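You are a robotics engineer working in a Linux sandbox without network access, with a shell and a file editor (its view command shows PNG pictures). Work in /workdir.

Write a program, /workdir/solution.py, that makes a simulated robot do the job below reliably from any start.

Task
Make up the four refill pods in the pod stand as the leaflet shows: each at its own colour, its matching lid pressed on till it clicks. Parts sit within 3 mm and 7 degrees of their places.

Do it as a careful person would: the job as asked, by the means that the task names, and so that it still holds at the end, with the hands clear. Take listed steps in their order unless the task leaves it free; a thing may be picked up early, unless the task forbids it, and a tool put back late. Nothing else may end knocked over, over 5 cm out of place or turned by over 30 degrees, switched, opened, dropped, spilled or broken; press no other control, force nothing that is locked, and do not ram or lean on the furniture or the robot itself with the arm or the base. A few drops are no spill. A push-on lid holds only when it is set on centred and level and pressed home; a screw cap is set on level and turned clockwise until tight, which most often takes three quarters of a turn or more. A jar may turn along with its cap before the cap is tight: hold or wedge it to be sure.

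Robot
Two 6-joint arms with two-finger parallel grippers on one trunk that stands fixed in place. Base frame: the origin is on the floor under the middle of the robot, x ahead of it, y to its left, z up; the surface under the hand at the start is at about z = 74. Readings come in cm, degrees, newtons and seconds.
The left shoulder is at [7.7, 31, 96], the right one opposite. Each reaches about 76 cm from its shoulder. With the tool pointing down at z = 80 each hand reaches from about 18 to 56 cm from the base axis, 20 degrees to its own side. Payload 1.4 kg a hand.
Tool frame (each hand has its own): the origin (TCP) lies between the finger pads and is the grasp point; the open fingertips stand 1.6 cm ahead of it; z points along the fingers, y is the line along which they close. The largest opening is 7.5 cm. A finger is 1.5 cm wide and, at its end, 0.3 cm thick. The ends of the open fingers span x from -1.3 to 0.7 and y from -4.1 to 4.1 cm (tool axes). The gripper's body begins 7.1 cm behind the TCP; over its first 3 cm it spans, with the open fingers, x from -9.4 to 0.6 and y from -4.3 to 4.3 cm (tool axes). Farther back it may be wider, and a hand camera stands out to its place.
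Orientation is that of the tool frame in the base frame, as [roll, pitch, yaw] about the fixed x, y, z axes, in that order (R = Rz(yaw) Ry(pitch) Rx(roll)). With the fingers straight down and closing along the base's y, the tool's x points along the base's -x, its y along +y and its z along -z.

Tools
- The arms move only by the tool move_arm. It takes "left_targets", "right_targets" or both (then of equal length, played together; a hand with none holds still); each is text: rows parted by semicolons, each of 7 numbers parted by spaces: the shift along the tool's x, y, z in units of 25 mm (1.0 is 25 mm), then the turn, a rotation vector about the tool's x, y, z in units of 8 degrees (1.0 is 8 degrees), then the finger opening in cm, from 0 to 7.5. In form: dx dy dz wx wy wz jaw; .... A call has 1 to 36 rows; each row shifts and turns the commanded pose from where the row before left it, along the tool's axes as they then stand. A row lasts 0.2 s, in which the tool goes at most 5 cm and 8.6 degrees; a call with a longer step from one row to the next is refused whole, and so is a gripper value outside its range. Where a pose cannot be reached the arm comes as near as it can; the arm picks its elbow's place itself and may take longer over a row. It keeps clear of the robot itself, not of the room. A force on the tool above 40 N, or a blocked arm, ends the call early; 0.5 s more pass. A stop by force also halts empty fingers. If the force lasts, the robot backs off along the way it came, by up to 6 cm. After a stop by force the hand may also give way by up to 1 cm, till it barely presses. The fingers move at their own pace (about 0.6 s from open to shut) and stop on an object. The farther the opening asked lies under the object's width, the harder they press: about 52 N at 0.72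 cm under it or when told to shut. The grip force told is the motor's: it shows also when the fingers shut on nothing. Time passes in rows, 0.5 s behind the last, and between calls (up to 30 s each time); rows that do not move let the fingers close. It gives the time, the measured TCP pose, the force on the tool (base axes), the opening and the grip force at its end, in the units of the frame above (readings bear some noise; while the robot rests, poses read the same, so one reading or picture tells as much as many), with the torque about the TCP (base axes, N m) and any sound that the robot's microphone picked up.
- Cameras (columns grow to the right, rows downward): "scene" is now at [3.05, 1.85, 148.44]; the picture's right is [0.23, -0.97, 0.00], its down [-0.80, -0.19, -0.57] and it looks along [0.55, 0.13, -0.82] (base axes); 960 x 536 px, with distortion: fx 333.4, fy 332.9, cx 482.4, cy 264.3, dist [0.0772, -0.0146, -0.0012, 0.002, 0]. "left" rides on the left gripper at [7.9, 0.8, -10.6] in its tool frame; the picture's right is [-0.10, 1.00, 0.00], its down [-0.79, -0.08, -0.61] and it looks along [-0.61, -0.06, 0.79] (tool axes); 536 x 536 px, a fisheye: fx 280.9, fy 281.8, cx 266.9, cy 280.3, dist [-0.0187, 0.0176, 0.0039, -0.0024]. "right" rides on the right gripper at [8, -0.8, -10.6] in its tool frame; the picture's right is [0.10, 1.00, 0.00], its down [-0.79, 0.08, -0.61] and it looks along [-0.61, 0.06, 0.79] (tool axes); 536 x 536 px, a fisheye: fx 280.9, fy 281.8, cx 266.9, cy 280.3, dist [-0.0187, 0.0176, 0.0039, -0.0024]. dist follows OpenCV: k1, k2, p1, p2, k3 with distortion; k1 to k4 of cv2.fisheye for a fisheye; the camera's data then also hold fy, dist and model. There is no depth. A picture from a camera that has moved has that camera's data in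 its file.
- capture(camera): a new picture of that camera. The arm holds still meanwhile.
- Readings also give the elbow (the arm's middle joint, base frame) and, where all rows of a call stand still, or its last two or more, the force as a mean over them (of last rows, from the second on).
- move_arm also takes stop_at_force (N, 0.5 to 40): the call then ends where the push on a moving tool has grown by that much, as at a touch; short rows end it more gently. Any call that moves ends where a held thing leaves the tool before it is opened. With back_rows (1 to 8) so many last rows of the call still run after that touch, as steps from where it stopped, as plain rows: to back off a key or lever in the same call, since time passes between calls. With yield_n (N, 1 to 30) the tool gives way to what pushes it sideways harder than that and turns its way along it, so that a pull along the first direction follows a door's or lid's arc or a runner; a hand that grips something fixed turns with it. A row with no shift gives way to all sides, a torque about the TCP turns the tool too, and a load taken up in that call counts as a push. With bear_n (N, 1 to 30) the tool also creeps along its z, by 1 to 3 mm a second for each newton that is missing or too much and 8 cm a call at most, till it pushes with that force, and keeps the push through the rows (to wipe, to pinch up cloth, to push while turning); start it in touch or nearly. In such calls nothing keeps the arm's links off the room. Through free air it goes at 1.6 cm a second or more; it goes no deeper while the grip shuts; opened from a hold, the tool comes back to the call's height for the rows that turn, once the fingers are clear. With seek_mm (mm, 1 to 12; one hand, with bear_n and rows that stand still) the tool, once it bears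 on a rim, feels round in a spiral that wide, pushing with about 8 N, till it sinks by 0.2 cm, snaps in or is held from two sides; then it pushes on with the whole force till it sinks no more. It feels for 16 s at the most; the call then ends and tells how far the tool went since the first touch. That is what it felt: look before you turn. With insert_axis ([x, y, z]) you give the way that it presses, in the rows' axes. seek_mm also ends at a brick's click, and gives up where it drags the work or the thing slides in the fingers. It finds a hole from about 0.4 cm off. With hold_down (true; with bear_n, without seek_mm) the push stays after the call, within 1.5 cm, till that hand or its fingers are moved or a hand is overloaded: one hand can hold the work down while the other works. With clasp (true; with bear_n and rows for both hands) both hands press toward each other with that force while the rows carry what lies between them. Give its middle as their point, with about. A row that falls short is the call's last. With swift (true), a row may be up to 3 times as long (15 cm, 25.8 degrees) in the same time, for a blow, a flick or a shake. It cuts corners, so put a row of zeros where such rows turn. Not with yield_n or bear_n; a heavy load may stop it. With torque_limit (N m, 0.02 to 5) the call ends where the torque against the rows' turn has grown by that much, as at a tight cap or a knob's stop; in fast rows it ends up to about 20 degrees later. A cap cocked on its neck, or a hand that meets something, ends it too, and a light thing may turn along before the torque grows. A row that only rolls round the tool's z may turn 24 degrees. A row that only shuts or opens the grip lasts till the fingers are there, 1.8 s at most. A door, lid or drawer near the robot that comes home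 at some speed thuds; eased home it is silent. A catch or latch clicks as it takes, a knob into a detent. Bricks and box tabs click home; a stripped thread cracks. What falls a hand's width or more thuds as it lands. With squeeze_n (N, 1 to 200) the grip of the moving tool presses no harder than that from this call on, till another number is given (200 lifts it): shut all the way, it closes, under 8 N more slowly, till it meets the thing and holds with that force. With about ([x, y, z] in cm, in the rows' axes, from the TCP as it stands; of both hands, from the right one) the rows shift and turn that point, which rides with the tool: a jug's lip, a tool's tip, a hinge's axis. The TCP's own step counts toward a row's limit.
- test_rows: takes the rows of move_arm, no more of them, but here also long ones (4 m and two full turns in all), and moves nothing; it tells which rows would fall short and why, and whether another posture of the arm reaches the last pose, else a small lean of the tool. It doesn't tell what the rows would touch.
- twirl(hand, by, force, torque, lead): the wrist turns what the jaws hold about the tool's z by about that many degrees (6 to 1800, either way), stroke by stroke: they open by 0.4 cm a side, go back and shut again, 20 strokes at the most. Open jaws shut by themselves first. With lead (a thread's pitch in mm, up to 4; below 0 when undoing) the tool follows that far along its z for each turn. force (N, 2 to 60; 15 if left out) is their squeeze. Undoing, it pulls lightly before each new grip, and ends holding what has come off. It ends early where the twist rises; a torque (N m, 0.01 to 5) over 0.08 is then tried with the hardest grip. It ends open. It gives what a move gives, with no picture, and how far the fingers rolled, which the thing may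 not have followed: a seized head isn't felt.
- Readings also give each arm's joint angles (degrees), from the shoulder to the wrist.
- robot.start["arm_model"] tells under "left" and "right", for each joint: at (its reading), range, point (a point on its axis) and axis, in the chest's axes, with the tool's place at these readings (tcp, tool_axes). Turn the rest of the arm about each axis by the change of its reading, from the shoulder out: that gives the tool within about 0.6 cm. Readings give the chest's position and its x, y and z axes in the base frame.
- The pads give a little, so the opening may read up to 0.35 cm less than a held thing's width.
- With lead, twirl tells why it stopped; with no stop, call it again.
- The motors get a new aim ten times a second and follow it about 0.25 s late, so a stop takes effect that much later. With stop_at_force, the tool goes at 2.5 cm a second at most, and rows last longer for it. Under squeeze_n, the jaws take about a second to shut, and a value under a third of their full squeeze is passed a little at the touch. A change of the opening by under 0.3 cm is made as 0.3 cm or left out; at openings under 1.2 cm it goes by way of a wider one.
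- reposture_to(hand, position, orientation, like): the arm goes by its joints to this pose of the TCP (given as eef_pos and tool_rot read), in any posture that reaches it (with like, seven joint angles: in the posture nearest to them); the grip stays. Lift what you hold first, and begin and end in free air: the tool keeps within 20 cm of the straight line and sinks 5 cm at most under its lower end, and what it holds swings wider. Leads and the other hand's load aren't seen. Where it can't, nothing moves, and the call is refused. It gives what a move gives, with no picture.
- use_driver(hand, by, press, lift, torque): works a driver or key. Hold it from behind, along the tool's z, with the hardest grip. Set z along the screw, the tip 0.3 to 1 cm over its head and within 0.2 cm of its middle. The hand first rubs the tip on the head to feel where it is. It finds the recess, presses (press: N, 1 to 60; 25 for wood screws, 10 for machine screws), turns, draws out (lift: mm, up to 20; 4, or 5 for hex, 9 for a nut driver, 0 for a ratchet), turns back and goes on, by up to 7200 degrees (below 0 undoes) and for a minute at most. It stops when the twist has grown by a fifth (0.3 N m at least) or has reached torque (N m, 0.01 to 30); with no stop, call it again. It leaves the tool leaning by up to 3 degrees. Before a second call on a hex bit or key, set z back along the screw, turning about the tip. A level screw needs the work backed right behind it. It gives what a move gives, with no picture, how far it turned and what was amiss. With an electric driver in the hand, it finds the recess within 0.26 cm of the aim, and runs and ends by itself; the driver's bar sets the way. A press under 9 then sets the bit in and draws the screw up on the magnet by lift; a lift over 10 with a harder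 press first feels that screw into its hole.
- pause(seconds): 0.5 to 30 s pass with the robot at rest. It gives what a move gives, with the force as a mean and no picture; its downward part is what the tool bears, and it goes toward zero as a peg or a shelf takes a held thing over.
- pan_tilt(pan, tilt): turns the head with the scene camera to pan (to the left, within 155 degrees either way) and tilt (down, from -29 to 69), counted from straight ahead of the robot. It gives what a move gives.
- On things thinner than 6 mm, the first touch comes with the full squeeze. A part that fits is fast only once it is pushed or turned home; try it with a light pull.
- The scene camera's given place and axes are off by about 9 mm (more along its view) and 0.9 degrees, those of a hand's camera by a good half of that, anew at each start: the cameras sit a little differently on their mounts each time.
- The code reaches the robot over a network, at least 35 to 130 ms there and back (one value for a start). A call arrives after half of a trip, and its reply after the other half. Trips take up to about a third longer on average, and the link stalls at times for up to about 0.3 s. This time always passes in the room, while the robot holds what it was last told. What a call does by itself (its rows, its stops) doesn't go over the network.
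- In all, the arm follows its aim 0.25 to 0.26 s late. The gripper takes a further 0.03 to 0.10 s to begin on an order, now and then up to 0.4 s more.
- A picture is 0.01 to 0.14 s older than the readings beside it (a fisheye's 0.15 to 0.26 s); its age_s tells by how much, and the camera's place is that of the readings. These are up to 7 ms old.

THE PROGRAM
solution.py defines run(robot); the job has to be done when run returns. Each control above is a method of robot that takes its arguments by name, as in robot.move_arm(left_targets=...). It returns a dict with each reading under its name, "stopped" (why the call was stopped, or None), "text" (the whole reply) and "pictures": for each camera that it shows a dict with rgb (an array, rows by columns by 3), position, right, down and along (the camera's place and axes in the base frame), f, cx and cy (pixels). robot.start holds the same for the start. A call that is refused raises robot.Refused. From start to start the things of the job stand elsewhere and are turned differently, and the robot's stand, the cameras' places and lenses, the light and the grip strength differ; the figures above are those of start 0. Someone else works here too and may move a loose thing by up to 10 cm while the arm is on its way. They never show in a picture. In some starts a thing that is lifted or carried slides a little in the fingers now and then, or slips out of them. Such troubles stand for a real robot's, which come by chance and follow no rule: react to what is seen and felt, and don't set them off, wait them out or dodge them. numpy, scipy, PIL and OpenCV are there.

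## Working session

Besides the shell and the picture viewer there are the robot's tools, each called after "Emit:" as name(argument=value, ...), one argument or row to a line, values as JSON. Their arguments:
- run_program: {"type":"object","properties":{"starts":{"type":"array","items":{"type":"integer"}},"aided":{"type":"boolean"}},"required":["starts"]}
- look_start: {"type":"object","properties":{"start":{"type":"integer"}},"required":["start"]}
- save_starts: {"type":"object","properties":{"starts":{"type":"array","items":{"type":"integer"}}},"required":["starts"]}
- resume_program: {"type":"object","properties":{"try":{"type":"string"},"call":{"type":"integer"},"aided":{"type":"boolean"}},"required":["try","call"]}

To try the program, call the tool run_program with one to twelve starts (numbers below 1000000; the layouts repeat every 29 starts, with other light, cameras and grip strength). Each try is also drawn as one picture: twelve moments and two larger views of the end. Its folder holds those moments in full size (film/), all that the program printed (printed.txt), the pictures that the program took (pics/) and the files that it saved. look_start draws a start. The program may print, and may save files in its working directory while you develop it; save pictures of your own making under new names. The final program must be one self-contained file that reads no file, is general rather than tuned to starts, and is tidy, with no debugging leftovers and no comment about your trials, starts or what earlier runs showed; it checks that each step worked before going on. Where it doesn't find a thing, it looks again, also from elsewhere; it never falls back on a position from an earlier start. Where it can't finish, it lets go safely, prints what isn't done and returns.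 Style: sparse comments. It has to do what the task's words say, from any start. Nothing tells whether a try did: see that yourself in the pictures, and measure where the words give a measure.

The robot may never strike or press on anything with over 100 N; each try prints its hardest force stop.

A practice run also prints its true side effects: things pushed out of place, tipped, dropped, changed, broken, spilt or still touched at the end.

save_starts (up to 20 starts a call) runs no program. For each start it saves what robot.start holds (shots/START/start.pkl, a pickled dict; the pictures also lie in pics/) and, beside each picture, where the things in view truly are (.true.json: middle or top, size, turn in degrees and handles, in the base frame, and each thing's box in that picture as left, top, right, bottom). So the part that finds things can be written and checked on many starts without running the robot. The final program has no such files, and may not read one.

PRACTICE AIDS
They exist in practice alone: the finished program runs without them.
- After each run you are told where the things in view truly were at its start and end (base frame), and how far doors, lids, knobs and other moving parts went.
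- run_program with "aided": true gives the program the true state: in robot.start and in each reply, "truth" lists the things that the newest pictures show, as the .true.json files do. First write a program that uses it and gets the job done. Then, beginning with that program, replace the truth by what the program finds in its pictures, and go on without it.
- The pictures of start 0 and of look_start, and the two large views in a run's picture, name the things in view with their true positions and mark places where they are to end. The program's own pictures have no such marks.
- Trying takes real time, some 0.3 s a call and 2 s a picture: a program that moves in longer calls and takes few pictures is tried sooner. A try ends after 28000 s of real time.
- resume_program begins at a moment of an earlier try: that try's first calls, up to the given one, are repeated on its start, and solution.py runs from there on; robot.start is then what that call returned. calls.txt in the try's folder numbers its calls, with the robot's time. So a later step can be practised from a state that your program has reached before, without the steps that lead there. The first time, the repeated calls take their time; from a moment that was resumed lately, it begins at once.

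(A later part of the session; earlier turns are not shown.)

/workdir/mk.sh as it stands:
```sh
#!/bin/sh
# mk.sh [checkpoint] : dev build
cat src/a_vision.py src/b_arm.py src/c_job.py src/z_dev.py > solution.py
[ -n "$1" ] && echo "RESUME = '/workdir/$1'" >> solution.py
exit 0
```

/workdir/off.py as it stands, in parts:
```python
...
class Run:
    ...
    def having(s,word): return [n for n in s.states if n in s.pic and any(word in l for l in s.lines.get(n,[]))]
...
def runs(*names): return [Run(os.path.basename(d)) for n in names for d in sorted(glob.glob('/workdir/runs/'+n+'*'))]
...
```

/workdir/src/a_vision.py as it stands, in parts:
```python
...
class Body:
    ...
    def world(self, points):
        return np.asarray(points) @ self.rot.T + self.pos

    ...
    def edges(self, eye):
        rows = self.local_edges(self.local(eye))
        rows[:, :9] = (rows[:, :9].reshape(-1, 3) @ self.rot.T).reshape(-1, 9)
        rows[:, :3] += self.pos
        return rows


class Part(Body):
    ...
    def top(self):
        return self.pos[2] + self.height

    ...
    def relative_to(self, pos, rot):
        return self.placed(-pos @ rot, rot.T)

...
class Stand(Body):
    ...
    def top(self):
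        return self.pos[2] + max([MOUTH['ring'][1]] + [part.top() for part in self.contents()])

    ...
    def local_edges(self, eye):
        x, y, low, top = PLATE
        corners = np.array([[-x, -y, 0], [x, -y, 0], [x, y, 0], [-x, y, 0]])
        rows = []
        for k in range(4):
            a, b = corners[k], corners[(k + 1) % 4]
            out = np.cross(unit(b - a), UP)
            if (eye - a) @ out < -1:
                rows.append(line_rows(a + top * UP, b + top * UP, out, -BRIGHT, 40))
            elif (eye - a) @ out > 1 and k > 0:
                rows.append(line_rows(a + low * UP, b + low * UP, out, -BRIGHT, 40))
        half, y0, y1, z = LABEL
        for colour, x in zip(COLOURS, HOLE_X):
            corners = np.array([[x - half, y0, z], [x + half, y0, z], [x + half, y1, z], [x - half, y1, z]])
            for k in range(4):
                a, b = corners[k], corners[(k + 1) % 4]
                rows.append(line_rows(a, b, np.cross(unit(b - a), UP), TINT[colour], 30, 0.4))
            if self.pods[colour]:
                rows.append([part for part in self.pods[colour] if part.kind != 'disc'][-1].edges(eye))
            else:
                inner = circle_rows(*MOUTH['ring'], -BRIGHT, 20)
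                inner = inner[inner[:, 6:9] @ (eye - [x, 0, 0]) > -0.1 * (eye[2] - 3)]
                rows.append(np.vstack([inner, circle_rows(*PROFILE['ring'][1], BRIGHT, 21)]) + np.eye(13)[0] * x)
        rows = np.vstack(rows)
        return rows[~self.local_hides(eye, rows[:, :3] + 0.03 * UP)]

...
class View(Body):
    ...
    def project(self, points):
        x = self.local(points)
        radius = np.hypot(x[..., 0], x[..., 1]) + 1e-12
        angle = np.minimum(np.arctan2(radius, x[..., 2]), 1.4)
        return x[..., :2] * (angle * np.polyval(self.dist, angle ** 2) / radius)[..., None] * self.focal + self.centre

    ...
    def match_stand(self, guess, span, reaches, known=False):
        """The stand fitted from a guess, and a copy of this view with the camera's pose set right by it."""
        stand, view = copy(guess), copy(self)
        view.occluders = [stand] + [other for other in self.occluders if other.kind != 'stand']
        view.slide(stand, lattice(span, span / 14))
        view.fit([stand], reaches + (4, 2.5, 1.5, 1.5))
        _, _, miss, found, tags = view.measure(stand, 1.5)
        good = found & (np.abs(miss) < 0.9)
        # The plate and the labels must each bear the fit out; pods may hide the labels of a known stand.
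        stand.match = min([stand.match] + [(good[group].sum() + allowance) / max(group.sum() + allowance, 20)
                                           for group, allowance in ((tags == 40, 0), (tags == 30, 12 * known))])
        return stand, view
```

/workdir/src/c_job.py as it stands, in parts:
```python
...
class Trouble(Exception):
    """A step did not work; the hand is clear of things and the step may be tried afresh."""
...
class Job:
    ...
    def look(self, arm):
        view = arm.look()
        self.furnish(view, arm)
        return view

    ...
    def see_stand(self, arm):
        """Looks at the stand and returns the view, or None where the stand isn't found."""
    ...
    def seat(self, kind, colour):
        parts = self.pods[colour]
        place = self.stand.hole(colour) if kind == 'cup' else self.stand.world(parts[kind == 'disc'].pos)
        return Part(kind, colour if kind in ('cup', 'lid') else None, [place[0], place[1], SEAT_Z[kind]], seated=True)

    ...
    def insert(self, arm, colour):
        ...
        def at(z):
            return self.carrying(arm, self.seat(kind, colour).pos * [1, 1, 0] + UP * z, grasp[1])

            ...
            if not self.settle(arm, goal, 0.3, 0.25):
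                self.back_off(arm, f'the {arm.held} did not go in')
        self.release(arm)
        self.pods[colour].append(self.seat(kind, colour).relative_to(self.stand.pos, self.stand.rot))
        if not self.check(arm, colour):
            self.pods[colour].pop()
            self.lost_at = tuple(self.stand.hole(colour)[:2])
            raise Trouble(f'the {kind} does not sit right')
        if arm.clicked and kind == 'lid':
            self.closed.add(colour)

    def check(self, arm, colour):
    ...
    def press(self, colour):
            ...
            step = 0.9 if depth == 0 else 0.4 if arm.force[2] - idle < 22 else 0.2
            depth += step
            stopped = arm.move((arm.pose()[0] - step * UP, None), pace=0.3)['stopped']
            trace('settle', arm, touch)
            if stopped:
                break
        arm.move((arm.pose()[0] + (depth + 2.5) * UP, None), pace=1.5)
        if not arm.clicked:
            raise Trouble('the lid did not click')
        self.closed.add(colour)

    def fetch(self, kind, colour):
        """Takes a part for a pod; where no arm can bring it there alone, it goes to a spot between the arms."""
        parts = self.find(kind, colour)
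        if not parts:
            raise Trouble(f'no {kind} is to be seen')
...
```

View /workdir/tmp/a.png

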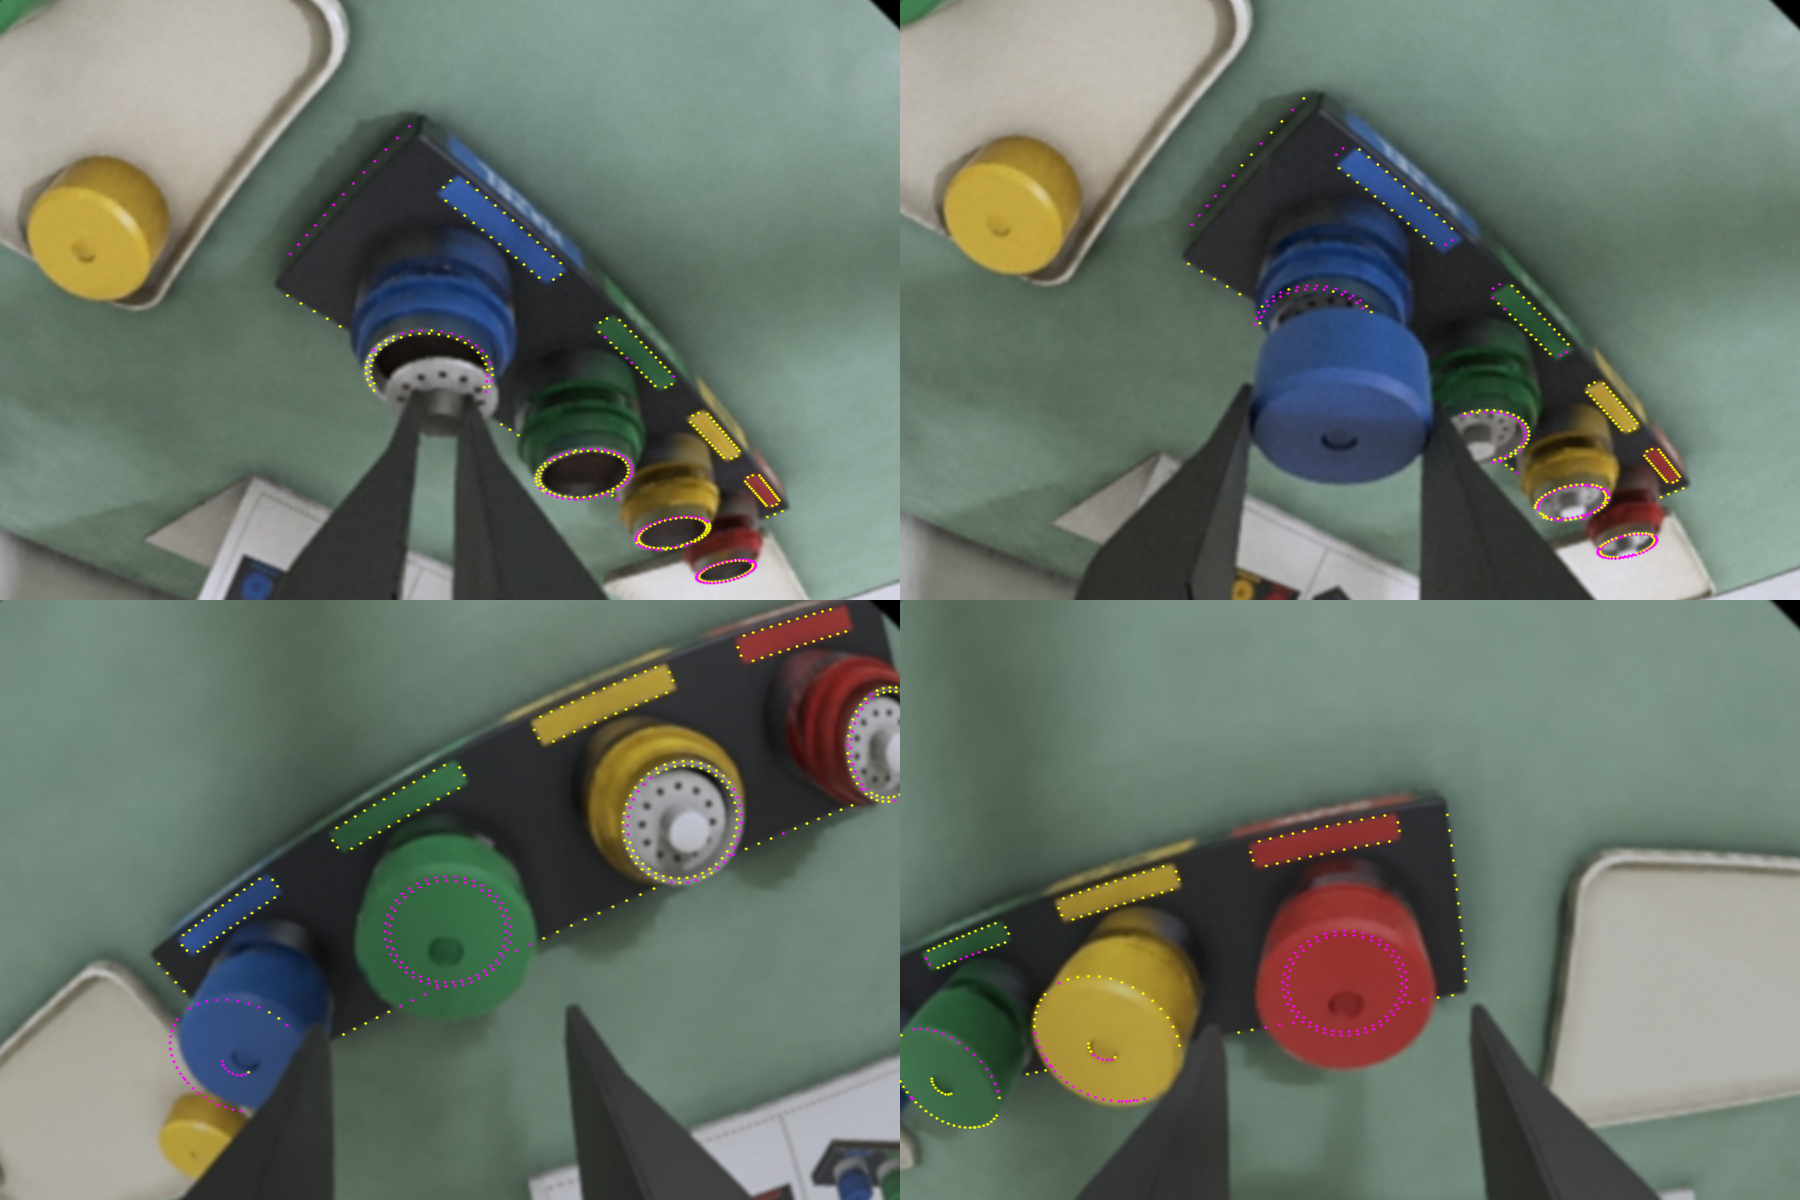

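```bash
cd /workdir; python3 - <<'E'
p='src/a_vision.py'; s=open(p).read()
s=s.replace("""                rows.append([part for part in self.pods[colour] if part.kind != 'disc'][-1].edges(eye))
""","""                top = [part for part in self.pods[colour] if part.kind != 'disc'][-1].edges(eye)
                rows.append(np.c_[top[:, :12], np.full(len(top), 50)][top[:, 12] != 21])
""")
a=s.index("        # The plate and the labels must each"); b=s.index("        return stand, view")
s=s[:a]+"""        stand.match = good[tags != 50].sum() / max(np.sum(tags != 50), 50)
        if not known:
            stand.match = min(stand.match, good[tags == 30].sum() / max(np.sum(tags == 30), 20))
"""+s[b:]
open(p,'w').write(s)
p='src/c_job.py'; s=open(p).read()
s=s.replace("""        if arm.clicked and kind == 'lid':
            self.closed.add(colour)
""","""        if arm.clicked and kind == 'lid':
            self.close(colour)
""")
s=s.replace("""            raise Trouble('the lid did not click')
        self.closed.add(colour)
""","""            raise Trouble('the lid did not click')
        self.close(colour)

    def close(self, colour):
        self.closed.add(colour)
        self.pods[colour][-1] = self.seat('lid', colour).relative_to(self.stand.pos, self.stand.rot)
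""")
open(p,'w').write(s)
E
./mk.sh; cat > tmp/t2.py <<'E'
import sys; sys.path.insert(0,'/workdir')
from off import *
def fix(job):
    if job.stand: job.stand.pods=job.pods
    for ps in job.pods.values():
        for p in ps: p.seated=True
    job.lost_at=None; job.shunned=[]
for r in runs('009'):
  out=[]
  for n in r.having('stand'):
    job,arm=r.at(n); fix(job)
    v=job.see_stand(arm)
    out.append('%d:%s'%(n,'%.2f'%job.stand.match if v else '--'))
  print(r.name,' '.join(out))
E
python3 tmp/t2.py
```

```text
009_start16 2:0.96 11:0.95 17:0.79 24:0.96 31:0.79 38:0.97 44:0.81 51:0.94 57:0.68 64:1.00 66:0.97 73:1.00 80:0.99 88:0.97 95:1.00 103:0.95 110:0.97 120:0.96 130:0.87 140:0.93 159:0.90 161:0.91 167:0.91 185:0.97 190:0.99 209:0.99 214:0.95 222:0.91 233:0.71 248:0.72 267:0.99 269:1.00 280:0.94 293:0.95 313:0.89 323:0.87 336:0.87 356:0.91 358:0.91 364:0.87 377:0.89
009_start4 2:0.96 11:0.94 17:0.75 24:0.97 32:0.82 39:0.99 41:0.96 48:0.76 55:1.00 61:0.67 68:0.97 79:0.98 87:0.98 98:0.98 106:0.99 117:0.98 124:0.99 134:0.98 159:0.99 166:0.99 191:0.99 201:0.99 214:0.90 221:0.88 232:0.99 237:0.97 361:0.97 363:0.98 374:0.90 388:0.89 406:1.00 415:0.96 429:0.96 437:0.83
```

Emit:
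run_program(
  starts=[4,10,21,25,0,13],
  aided=true,
)

```text
start 4: the program ran to its end; ended at 578 s after 350 calls; force stops 0; side effects: none; picture: runs/010_start4/film.png
truly, at the start (base frame, cm): pod stand middle [43.4, 10.1, 75.8], turned -154.0 degrees; pod cup middle [52.8, 31.3, 76.1], turned -2.0 degrees; coffee basket middle [45.8, 48.3, 76.3], turned -79.0 degrees; spreader disc middle [43.5, -12.1, 75.0], turned 0.0 degrees; pod cup middle [45.9, 54.3, 76.1], turned -2.0 degrees; coffee basket middle [45.2, 31.5, 76.3], turned -2.0 degrees; spreader disc middle [43.5, -27.3, 75.0], turned 0.0 degrees; pod cup middle [45.4, 39.1, 76.1], turned -2.0 degrees; coffee basket middle [53.5, 54.1, 76.3], turned -2.0 degrees; spreader disc middle [51.1, -19.7, 75.0], turned 0.0 degrees; pod cup middle [53.2, 46.5, 76.1], turned -2.0 degrees; coffee basket middle [53.0, 38.9, 76.3], turned -2.0 degrees; spreader disc middle [51.1, -34.9, 75.0], turned 0.0 degrees; pod lid middle [43.5, -34.9, 75.6], turned 0.0 degrees; pod lid middle [51.1, -12.1, 75.6], turned 0.0 degrees; pod lid middle [43.5, -19.7, 75.6], turned 0.0 degrees
truly, at the end (base frame, cm): pod stand middle [43.4, 10.1, 75.8], turned -154.0 degrees; pod cup middle [53.9, 15.3, 77.7], turned -19.0 degrees; coffee basket middle [40.0, 8.3, 78.2], turned -136.0 degrees; pod cup middle [46.9, 11.9, 77.7], turned -73.0 degrees; coffee basket middle [33.0, 5.0, 78.2], turned -48.0 degrees; spreader disc middle [33.1, 5.0, 80.1], turned 48.0 degrees; pod cup middle [39.9, 8.4, 77.7], turned -45.0 degrees; pod cup middle [32.9, 5.0, 77.7], turned -80.0 degrees; spreader disc middle [40.0, 8.2, 80.1], turned 55.0 degrees; pod lid middle [53.9, 15.3, 80.0], turned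 82.0 degrees; pod lid middle [46.9, 11.9, 80.0], turned 22.0 degrees; pod lid middle [39.9, 8.4, 80.0], turned 34.0 degrees; pod lid middle [32.9, 5.0, 80.0], turned 49.0 degrees; pod lid tray middle [47.3, -23.5, 74.6], turned -90.0 degrees; pod tray middle [49.3, 42.8, 74.6], turned -92.0 degrees
green pod: a basket has left its place
green pod: the fingers did not get round the basket
yellow pod: a lid has left its place
yellow pod: a lid has left its place
closed: ['blue', 'green', 'red', 'yellow']

start 10: the program ran to its end; ended at 666 s after 390 calls; force stops 0; side effects: none; picture: runs/010_start10/film.png
truly, at the start (base frame, cm): pod stand middle [48.8, 9.7, 75.8], turned -44.0 degrees; pod cup middle [53.2, 31.9, 76.1], turned 1.0 degrees; coffee basket middle [46.5, 47.7, 76.3], turned 120.0 degrees; spreader disc middle [43.5, -12.1, 75.0], turned 0.0 degrees; pod cup middle [45.0, 54.5, 76.1], turned 1.0 degrees; coffee basket middle [45.6, 31.7, 76.3], turned 1.0 degrees; spreader disc middle [43.5, -27.3, 75.0], turned 0.0 degrees; pod cup middle [45.4, 39.3, 76.1], turned 1.0 degrees; coffee basket middle [52.6, 54.7, 76.3], turned 1.0 degrees; spreader disc middle [51.3, -17.9, 75.0], turned 68.0 degrees; pod cup middle [52.8, 47.1, 76.1], turned 1.0 degrees; coffee basket middle [53.0, 39.5, 76.3], turned 1.0 degrees; spreader disc middle [51.1, -34.9, 75.0], turned 0.0 degrees; pod lid middle [43.5, -34.9, 75.6], turned 0.0 degrees; pod lid middle [51.1, -12.1, 75.6], turned 0.0 degrees; pod lid middle [43.5, -19.7, 75.6], turned 0.0 degrees
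truly, at the end (base frame, cm): pod stand middle [48.8, 9.7, 75.8], turned -44.0 degrees; pod cup middle [40.4, 17.8, 77.7], turned -49.0 degrees; pod cup middle [46.0, 12.3, 77.7], turned -57.0 degrees; pod cup middle [51.6, 7.0, 77.7], turned -40.0 degrees; pod cup middle [57.3, 1.6, 77.7], turned -48.0 degrees; pod lid middle [40.4, 17.8, 80.0], turned 81.0 degrees; pod lid middle [46.0, 12.3, 80.0], turned 46.0 degrees; pod lid middle [51.6, 7.0, 80.0], turned 52.0 degrees; pod lid middle [57.3, 1.6, 80.0], turned 28.0 degrees; pod lid tray middle [47.3, -23.5, 74.6], turned -90.0 degrees; pod tray middle [49.1, 43.2, 74.6], turned -89.0 degrees
red pod: a cup has left its place
blue pod: the basket did not go in
closed: ['blue', 'green', 'red', 'yellow']

start 21: the program ran to its end; ended at 627 s after 356 calls; force stops 0; side effects: none; picture: runs/010_start21/film.png
truly, at the start (base frame, cm): pod stand middle [43.2, 14.6, 75.8], turned 128.0 degrees; pod cup middle [55.1, 41.3, 76.1], turned 1.0 degrees; coffee basket middle [45.9, 55.8, 76.3], turned -179.0 degrees; spreader disc middle [43.5, -7.1, 75.0], turned 0.0 degrees; pod cup middle [47.0, 63.9, 76.1], turned 1.0 degrees; coffee basket middle [47.5, 41.1, 76.3], turned 1.0 degrees; spreader disc middle [43.5, -22.3, 75.0], turned 0.0 degrees; pod cup middle [47.3, 48.7, 76.1], turned 1.0 degrees; coffee basket middle [54.6, 64.1, 76.3], turned 1.0 degrees; spreader disc middle [51.1, -14.7, 75.0], turned 0.0 degrees; pod cup middle [54.7, 56.5, 76.1], turned 1.0 degrees; coffee basket middle [54.9, 48.9, 76.3], turned 1.0 degrees; spreader disc middle [51.1, -29.9, 75.0], turned 0.0 degrees; pod lid middle [43.5, -29.9, 75.6], turned 0.0 degrees; pod lid middle [51.1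, -7.1, 75.6], turned 0.0 degrees; pod lid middle [43.5, -14.7, 75.6], turned 0.0 degrees
truly, at the end (base frame, cm): pod stand middle [43.2, 14.6, 75.8], turned 128.0 degrees; pod cup middle [50.5, 5.4, 77.7], turned -40.0 degrees; pod cup middle [45.7, 11.5, 77.7], turned -61.0 degrees; pod cup middle [40.8, 17.6, 77.7], turned -40.0 degrees; pod cup middle [36.0, 23.8, 77.7], turned -38.0 degrees; pod lid middle [50.5, 5.4, 80.0], turned 70.0 degrees; pod lid middle [45.7, 11.5, 80.0], turned 46.0 degrees; pod lid middle [40.8, 17.6, 80.0], turned 58.0 degrees; pod lid middle [36.0, 23.7, 80.1], turned 76.0 degrees; pod lid tray middle [47.3, -18.5, 74.6], turned -90.0 degrees; pod tray middle [51.0, 52.6, 74.6], turned -89.0 degrees
closed: ['blue', 'green', 'red', 'yellow']

start 25: the program ran to its end; ended at 741 s after 413 calls; force stops 0; side effects: none; picture: runs/010_start25/film.png
truly, at the start (base frame, cm): pod stand middle [45.6, 19.1, 75.8], turned -173.0 degrees; pod cup middle [52.1, 42.3, 76.1], turned 14.0 degrees; coffee basket middle [41.0, 55.2, 76.3], turned 14.0 degrees; spreader disc middle [43.5, -7.1, 75.0], turned 0.0 degrees; pod cup middle [39.2, 62.5, 76.1], turned 14.0 degrees; coffee basket middle [44.7, 40.4, 76.3], turned 14.0 degrees; spreader disc middle [43.5, -22.3, 75.0], turned 0.0 degrees; pod cup middle [42.9, 47.8, 76.1], turned 14.0 degrees; coffee basket middle [46.5, 64.4, 76.3], turned 14.0 degrees; spreader disc middle [52.8, -13.5, 75.0], turned -91.0 degrees; pod cup middle [48.4, 57.0, 76.1], turned 14.0 degrees; coffee basket middle [50.2, 49.6, 76.3], turned 14.0 degrees; spreader disc middle [51.1, -29.9, 75.0], turned 0.0 degrees; pod lid middle [43.5, -29.9, 75.6], turned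 0.0 degrees; pod lid middle [51.1, -7.1, 75.6], turned 0.0 degrees; pod lid middle [43.5, -14.7, 75.6], turned 0.0 degrees
truly, at the end (base frame, cm): pod stand middle [45.6, 19.1, 75.8], turned -173.0 degrees; pod cup middle [57.3, 20.4, 77.7], turned -10.0 degrees; coffee basket middle [34.0, 17.6, 78.2], turned -43.0 degrees; pod cup middle [49.5, 19.5, 77.7], turned -47.0 degrees; pod cup middle [41.7, 18.6, 77.7], turned -28.0 degrees; spreader disc middle [34.0, 17.5, 80.1], turned -52.0 degrees; pod cup middle [34.0, 17.7, 77.7], turned -42.0 degrees; pod lid middle [57.3, 20.4, 80.0], turned 88.0 degrees; pod lid middle [49.5, 19.5, 80.0], turned 58.0 degrees; pod lid middle [41.7, 18.6, 80.0], turned 60.0 degrees; pod lid middle [51.1, -22.3, 75.6], turned 0.0 degrees; pod tray middle [45.6, 52.4, 74.6], turned -76.0 degrees; pod lid tray middle [47.3, -18.5, 74.6], turned -90.0 degrees
blue pod: no disc is to be seen
blue pod: the disc does not sit right
blue pod: no disc is to be seen
closed: ['green', 'red', 'yellow']

start 0: the program ran to its end; ended at 667 s after 383 calls; force stops 0; side effects: none; picture: runs/010_start0/film.png
truly, at the start (base frame, cm): pod stand middle [48.1, 19.7, 75.8], turned 172.0 degrees; pod cup middle [57.4, 43.5, 76.1], turned 8.0 degrees; coffee basket middle [46.9, 56.2, 76.3], turned 162.0 degrees; spreader disc middle [47.3, -2.0, 75.0], turned -21.0 degrees; pod cup middle [46.8, 65.1, 76.1], turned 8.0 degrees; coffee basket middle [49.9, 42.5, 76.3], turned 8.0 degrees; spreader disc middle [48.5, -17.3, 75.0], turned 0.0 degrees; pod cup middle [48.9, 50.0, 76.1], turned 8.0 degrees; coffee basket middle [54.4, 66.1, 76.3], turned 8.0 degrees; spreader disc middle [56.1, -9.7, 75.0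], turned 0.0 degrees; pod cup middle [55.4, 58.6, 76.1], turned 8.0 degrees; coffee basket middle [56.4, 51.0, 76.3], turned 8.0 degrees; spreader disc middle [56.1, -24.9, 75.0], turned 0.0 degrees; pod lid middle [48.5, -24.9, 75.6], turned 0.0 degrees; pod lid middle [56.1, -2.1, 75.6], turned 0.0 degrees; pod lid middle [48.5, -9.7, 75.6], turned 0.0 degrees
truly, at the end (base frame, cm): pod stand middle [48.1, 19.7, 75.8], turned 172.0 degrees; pod cup middle [59.7, 18.1, 77.7], turned -20.0 degrees; pod cup middle [52.0, 19.2, 77.7], turned -49.0 degrees; pod cup middle [44.3, 20.2, 77.7], turned -30.0 degrees; pod cup middle [36.5, 21.3, 77.7], turned -39.0 degrees; pod lid middle [59.7, 18.1, 80.0], turned 77.0 degrees; pod lid middle [52.0, 19.2, 80.0], turned 53.0 degrees; pod lid middle [44.3, 20.2, 80.0], turned 61.0 degrees; pod lid middle [36.5, 21.3, 80.0], turned 66.0 degrees; pod tray middle [52.1, 54.3, 74.6], turned -82.0 degrees; pod lid tray middle [52.3, -13.5, 74.6], turned -90.0 degrees
closed: ['blue', 'green', 'red', 'yellow']

start 13: the program ran to its end; ended at 730 s after 428 calls; force stops 0; side effects: none; picture: runs/010_start13/film.png
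truly, at the start (base frame, cm): pod stand middle [45.4, 21.4, 75.8], turned -12.0 degrees; pod cup middle [53.8, 39.4, 76.1], turned 1.0 degrees; coffee basket middle [45.9, 54.4, 76.3], turned 1.0 degrees; spreader disc middle [43.5, -7.1, 75.0], turned 0.0 degrees; pod cup middle [45.8, 62.0, 76.1], turned 1.0 degrees; coffee basket middle [46.2, 39.2, 76.3], turned 1.0 degrees; spreader disc middle [43.5, -22.3, 75.0], turned 0.0 degrees; pod cup middle [46.1, 46.8, 76.1], turned 1.0 degrees; coffee basket middle [53.4, 62.2, 76.3], turned 1.0 degrees; spreader disc middle [49.1, -14.1, 75.0], turned -91.0 degrees; pod cup middle [53.5, 54.6, 76.1], turned 1.0 degrees; coffee basket middle [53.7, 47.0, 76.3], turned 1.0 degrees; spreader disc middle [51.1, -29.9, 75.0], turned 0.0 degrees; pod lid middle [43.5, -29.9, 75.6], turned 0.0 degrees; pod lid middle [51.1, -7.1, 75.6], turned 0.0 degrees; pod lid middle [43.5, -14.7, 75.6], turned 0.0 degrees
truly, at the end (base frame, cm): pod stand middle [45.4, 21.4, 75.8], turned -12.0 degrees; pod cup middle [33.9, 23.8, 77.7], turned -23.0 degrees; pod cup middle [41.6, 22.2, 77.7], turned -49.0 degrees; coffee basket middle [34.0, 23.7, 78.2], turned -24.0 degrees; pod cup middle [49.2, 20.6, 77.7], turned -33.0 degrees; pod cup middle [56.9, 19.0, 77.7], turned -35.0 degrees; spreader disc middle [34.1, 23.7, 80.1], turned 85.0 degrees; pod lid middle [43.5, -29.9, 75.6], turned 0.0 degrees; pod lid middle [41.6, 22.2, 80.0], turned 55.0 degrees; pod lid middle [49.2, 20.6, 80.0], turned 60.0 degrees; pod lid middle [56.9, 19.0, 80.0], turned 63.0 degrees; pod lid tray middle [47.3, -18.5, 74.6], turned -90.0 degrees; pod tray middle [49.8, 50.7, 74.6], turned -89.0 degrees
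blue pod: the fingers did not get round the blue cup
blue pod: the fingers did not get round the blue cup
blue pod: the fingers did not get round the blue cup
green pod: the fingers did not get round the disc
red pod: the disc does not sit right
red pod: no disc is to be seen
red pod: no disc is to be seen
blue pod: a lid has left its place
closed: ['blue', 'green', 'yellow']
```

```bash
cd /workdir; for r in 25 13; do echo == $r; grep -n -B14 -A6 "does not sit right" runs/010_start$r/debug.txt | cut -c1-220; done
```

```text
== 25
207-#252 stand [46.31 19.11 74.01] -173.97 m 0.67 272 moved [ 0.34 -0.04 -0.18] [-0.07 -0.92  0.88]
208-#254 stand [46.35 19.03 74.01] -173.31 m 0.54 252 moved [ 0.24  0.1  -0.14] [-0.09 -0.83  0.53]
209-#256 stand [46.38 19.07 74.01] -173.35 m 0.89 273 moved [ 0.14  0.05 -0.15] [-0.07 -0.74  0.49]
210-#258 stand [46.33 19.05 74.  ] -173.05 m 0.59 251 moved [ 0.13 -0.01 -0.04] [-0.06 -0.58  0.24]
211-#260 stand [46.43 19.09 74.  ] -173.11 m 0.88 279 moved [ 0.03 -0.02 -0.07] [ 0.11 -0.64  0.21]
212-#262 stand [46.31 19.03 74.  ] -172.94 m 0.6 250 moved [ 0.09  0.01 -0.03] [ 0.01 -0.52  0.14]
213-#262 held disc [35.02 17.18 81.15] lean [-0.43  0.55] m 0.53 73 moved [-0.05 -0.11 -0.09] TRUE [34.4, 17.3] [81.2, 82.5] tilt 1
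214-#262 held disc [34.97 17.04 81.45] lean [-3.52 -4.14] m 0.6 73 moved [-0.13 -0.3   0.2 ] TRUE [34.4, 17.3] [81.2, 82.5] tilt 1
215-#262 pod blue cup [34.65 17.6  76.04] lean [ 0.03 -0.02] m 0.59 22 moved [ 0.04 -0.07  0.  ] TRUE [34.0, 17.7] [76.0, 79.5] tilt 0
216-#262 pod basket [34.62 17.55 76.32] lean [0.01 0.02] m 0.79 52 moved [-0.   -0.03  0.  ] TRUE [34.0, 17.7] [76.3, 80.1] tilt 0
217-#264 settle [0.09 0.18 0.4 ] F [-2.4 -2.5 -0.8] w 1.08
218-#265 settle [-0.06 -0.11 -0.08] F [1.8 2.6 1.2] w 1.08
219-#268 stand [46.38 19.02 74.  ] -172.7 m 0.56 280 moved [ 0.01 -0.01 -0.03] [-0.22 -0.46  0.12]
220-#270 stand [46.44 19.31 74.  ] -173.06 m 0.54 286 moved [ 0.   -0.01 -0.01] [-0.4   0.11  0.02]
221:#271 TROUBLE the disc does not sit right
222-#274 parts left moved [-0.  0.  0.] [0. 0. 0.] | 
223-#277 parts right moved [ 0.   -0.02  0.02] [0.05 0.12 0.05] | yellow lid 51.0 -7.5 74.36 m0.98; blue lid 51.3 -22.7 74.31 m0.86; red lid 43.7 -30.3 74.42 m0.84; green lid 43.5 -15.2 74.45 m0.78
224-#280 parts left moved [-0.  0.  0.] [ 0. -0. -0.] | 
225-#282 parts left moved [-0.  0. -0.] [ 0.  0. -0.] | 
226-#284 parts left moved [-0.01  0.    0.03] [0.05 0.06 0.  ] | green lid 43.4 -14.7 74.38 m0.96; yellow lid 50.7 -6.9 74.33 m0.93
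227-#287 parts right moved [ 0.01 -0.02  0.04] [ 0.04 -0.03  0.02] | green lid 43.0 -15.3 74.40 m0.94; blue lid 50.7 -22.9 74.30 m0.79; red lid 43.1 -30.5 74.38 m0.77
== 13
226-#246 parts left moved [ 0.   -0.02 -0.05] [ 0.05 -0.01  0.  ] | disc 32.8 7.1 74.17 m1.00
227-#248 settle [0.07 0.   0.02] F [-0.6  0.5  0.8] w 2.57
228-#249 settle [ 0.07 -0.06  0.01] F [-0.6  0.5  1.6] w 2.57
229-#250 grip 1.08 20.5
230-#252 stand [45.72 21.47 74.  ] -11.47 m 0.98 133 moved [-0.01  0.    0.02] [0.22 0.23 0.01]
231-#252 held disc [34.07 23.84 81.29] lean [-0.77 -0.26] m 0.83 72 moved [-0.15  0.06 -0.04] TRUE [33.8, 23.8] [81.1, 82.3] tilt 0
232-#252 pod red cup [34.34 23.85 76.03] lean [-0.04 -0.01] m 0.67 24 moved [0.05 0.01 0.01] TRUE [33.9, 23.8] [76.0, 79.5] tilt 0
233-#252 pod basket [34.34 23.85 76.31] lean [-0.02  0.  ] m 0.96 47 moved [-0.05  0.02  0.  ] TRUE [33.9, 23.8] [76.3, 80.1] tilt 0
234-#255 settle [ 0.04  0.01 -0.04] F [ 0.9  0.1 -0.5] w 1.08
235-#256 settle [-0.06  0.    0.2 ] F [-0.7  0.1  3.4] w 1.06
236-#259 stand [46.32 21.37 74.  ] -11.27 m 0.85 206 moved [-0.05  0.01 -0.05] [ 0.02 -0.09 -0.01]
237-#259 pod disc [34.79 23.68 79.44] lean [0.69 0.7 ] m 0.32 62 moved [-0.13 -0.03 -0.05] TRUE [34.1, 23.7] [79.5, 80.7] tilt 0
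238-#261 stand [47.19 21.21 74.  ] -11.35 m 0.64 289 moved [-0.06  0.   -0.  ] [-0.2  -0.02 -0.02]
239-#261 pod disc [35.94 23.39 79.64] lean [0.23 0.1 ] m 0.36 64 moved [ 0.13 -0.18  0.16] TRUE [34.1, 23.7] [79.5, 80.7] tilt 0
240:#262 TROUBLE the disc does not sit right
241-#264 parts left moved [ 0.  0. -0.] [ 0. -0. -0.] | 
242-#267 parts right moved [ 0.03 -0.02  0.07] [-0.05  0.03  0.03] | yellow lid 50.3 -6.8 74.39 m0.97; blue lid 50.4 -21.9 74.25 m0.84; red lid 42.8 -29.6 74.39 m0.80; green lid 42.7 -14.4 74.48 m0.78
243-#270 parts left moved [0. 0. 0.] [0. 0. 0.] | 
244-#272 parts left moved [-0.  0.  0.] [-0.  0.  0.] | 
245-#274 parts left moved [-0.01  0.    0.01] [ 0.12  0.1  -0.01] | green lid 43.4 -15.1 74.38 m0.93; yellow lid 51.0 -7.3 74.39 m0.83
246-#277 parts right moved [ 0.02  0.01 -0.  ] [-0.02 -0.01  0.  ] | blue lid 50.6 -22.2 74.36 m0.86; red lid 42.9 -29.9 74.44 m0.74
```

```bash
cd /workdir; python3 - <<'E'
import cv2,numpy as np
ims=[cv2.imread(f'runs/010_start{r}/v{n:03d}.jpg')[:700,100:1000] for r,n in ((25,262),(25,268),(13,259),(13,261))]
cv2.imwrite('tmp/a.png',np.vstack([np.hstack(ims[:2]),np.hstack(ims[2:])]))
E
```

```text
(no output)
```

View /workdir/tmp/a.png

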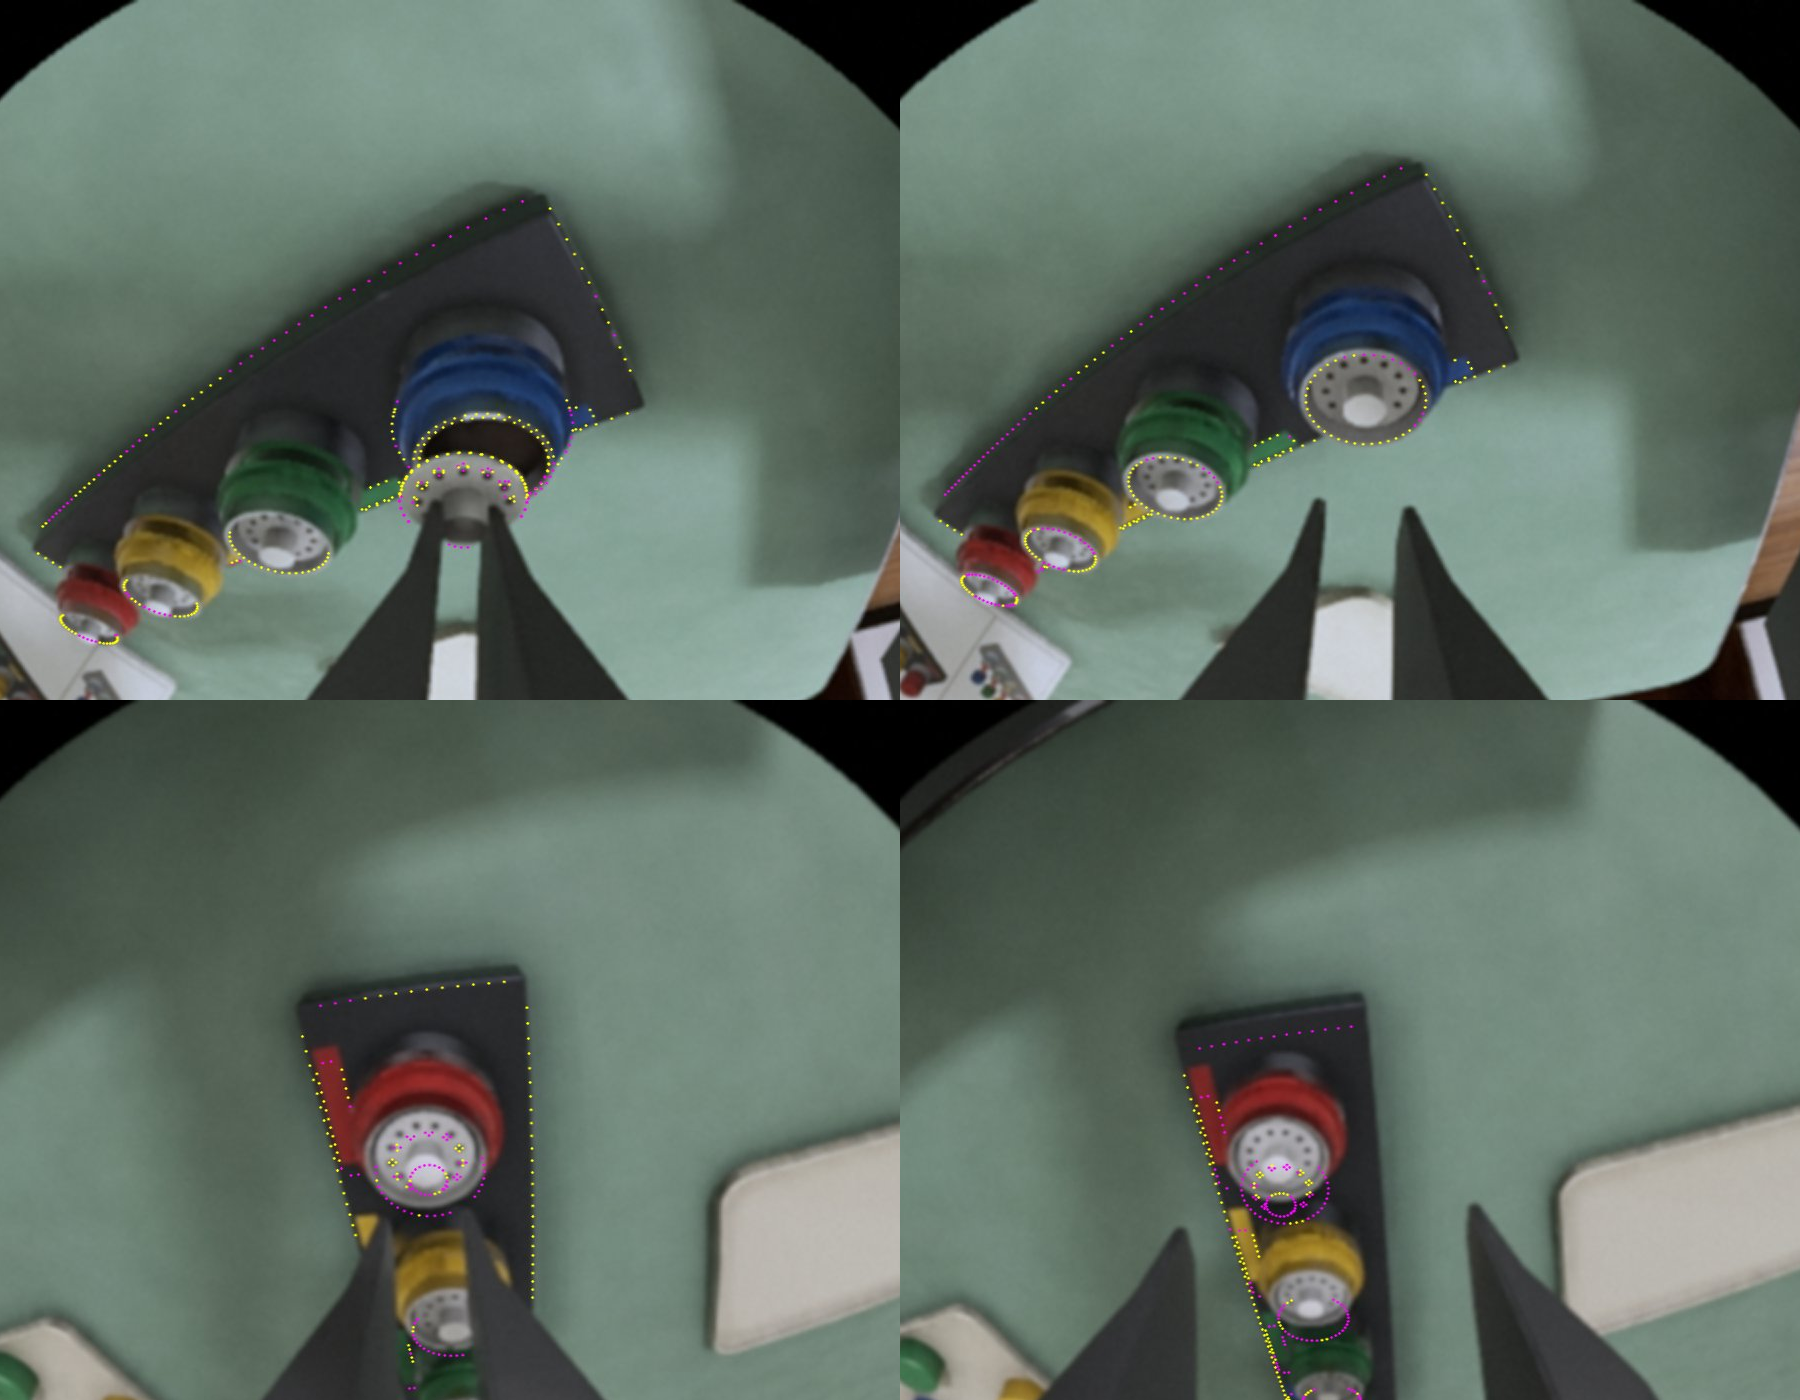

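```bash
cd /workdir; cat > tmp/t3.py <<'E'
import sys; sys.path.insert(0,'/workdir')
from off import *
ims=[]
for r in runs('010'):
    ns=r.having('pod disc')
    for n in (ns[0],ns[-1]):
        job,arm=r.at(n); v=job.look(arm)
        c=v.project(job.stand.world([[0,0,3]]))[0]*0.3+np.array([267,200])*0.7
        x,y=c.astype(int)
        im=np.clip((v.rgb[...,::-1]/2)**0.7*255,0,255).astype(np.uint8)[max(0,y-120):max(0,y-120)+240,x-150:x+150]
        im=cv2.resize(im,None,fx=1.6,fy=1.6,interpolation=cv2.INTER_CUBIC); cv2.putText(im,r.name[4:]+' %d'%n,(5,20),0,.6,(0,0,255),2); ims.append(im)
cv2.imwrite('/workdir/tmp/a.png',np.vstack([np.hstack(ims[i:i+4]) for i in range(0,12,4)]))
E
python3 tmp/t3.py
```

```text
(no output)
```

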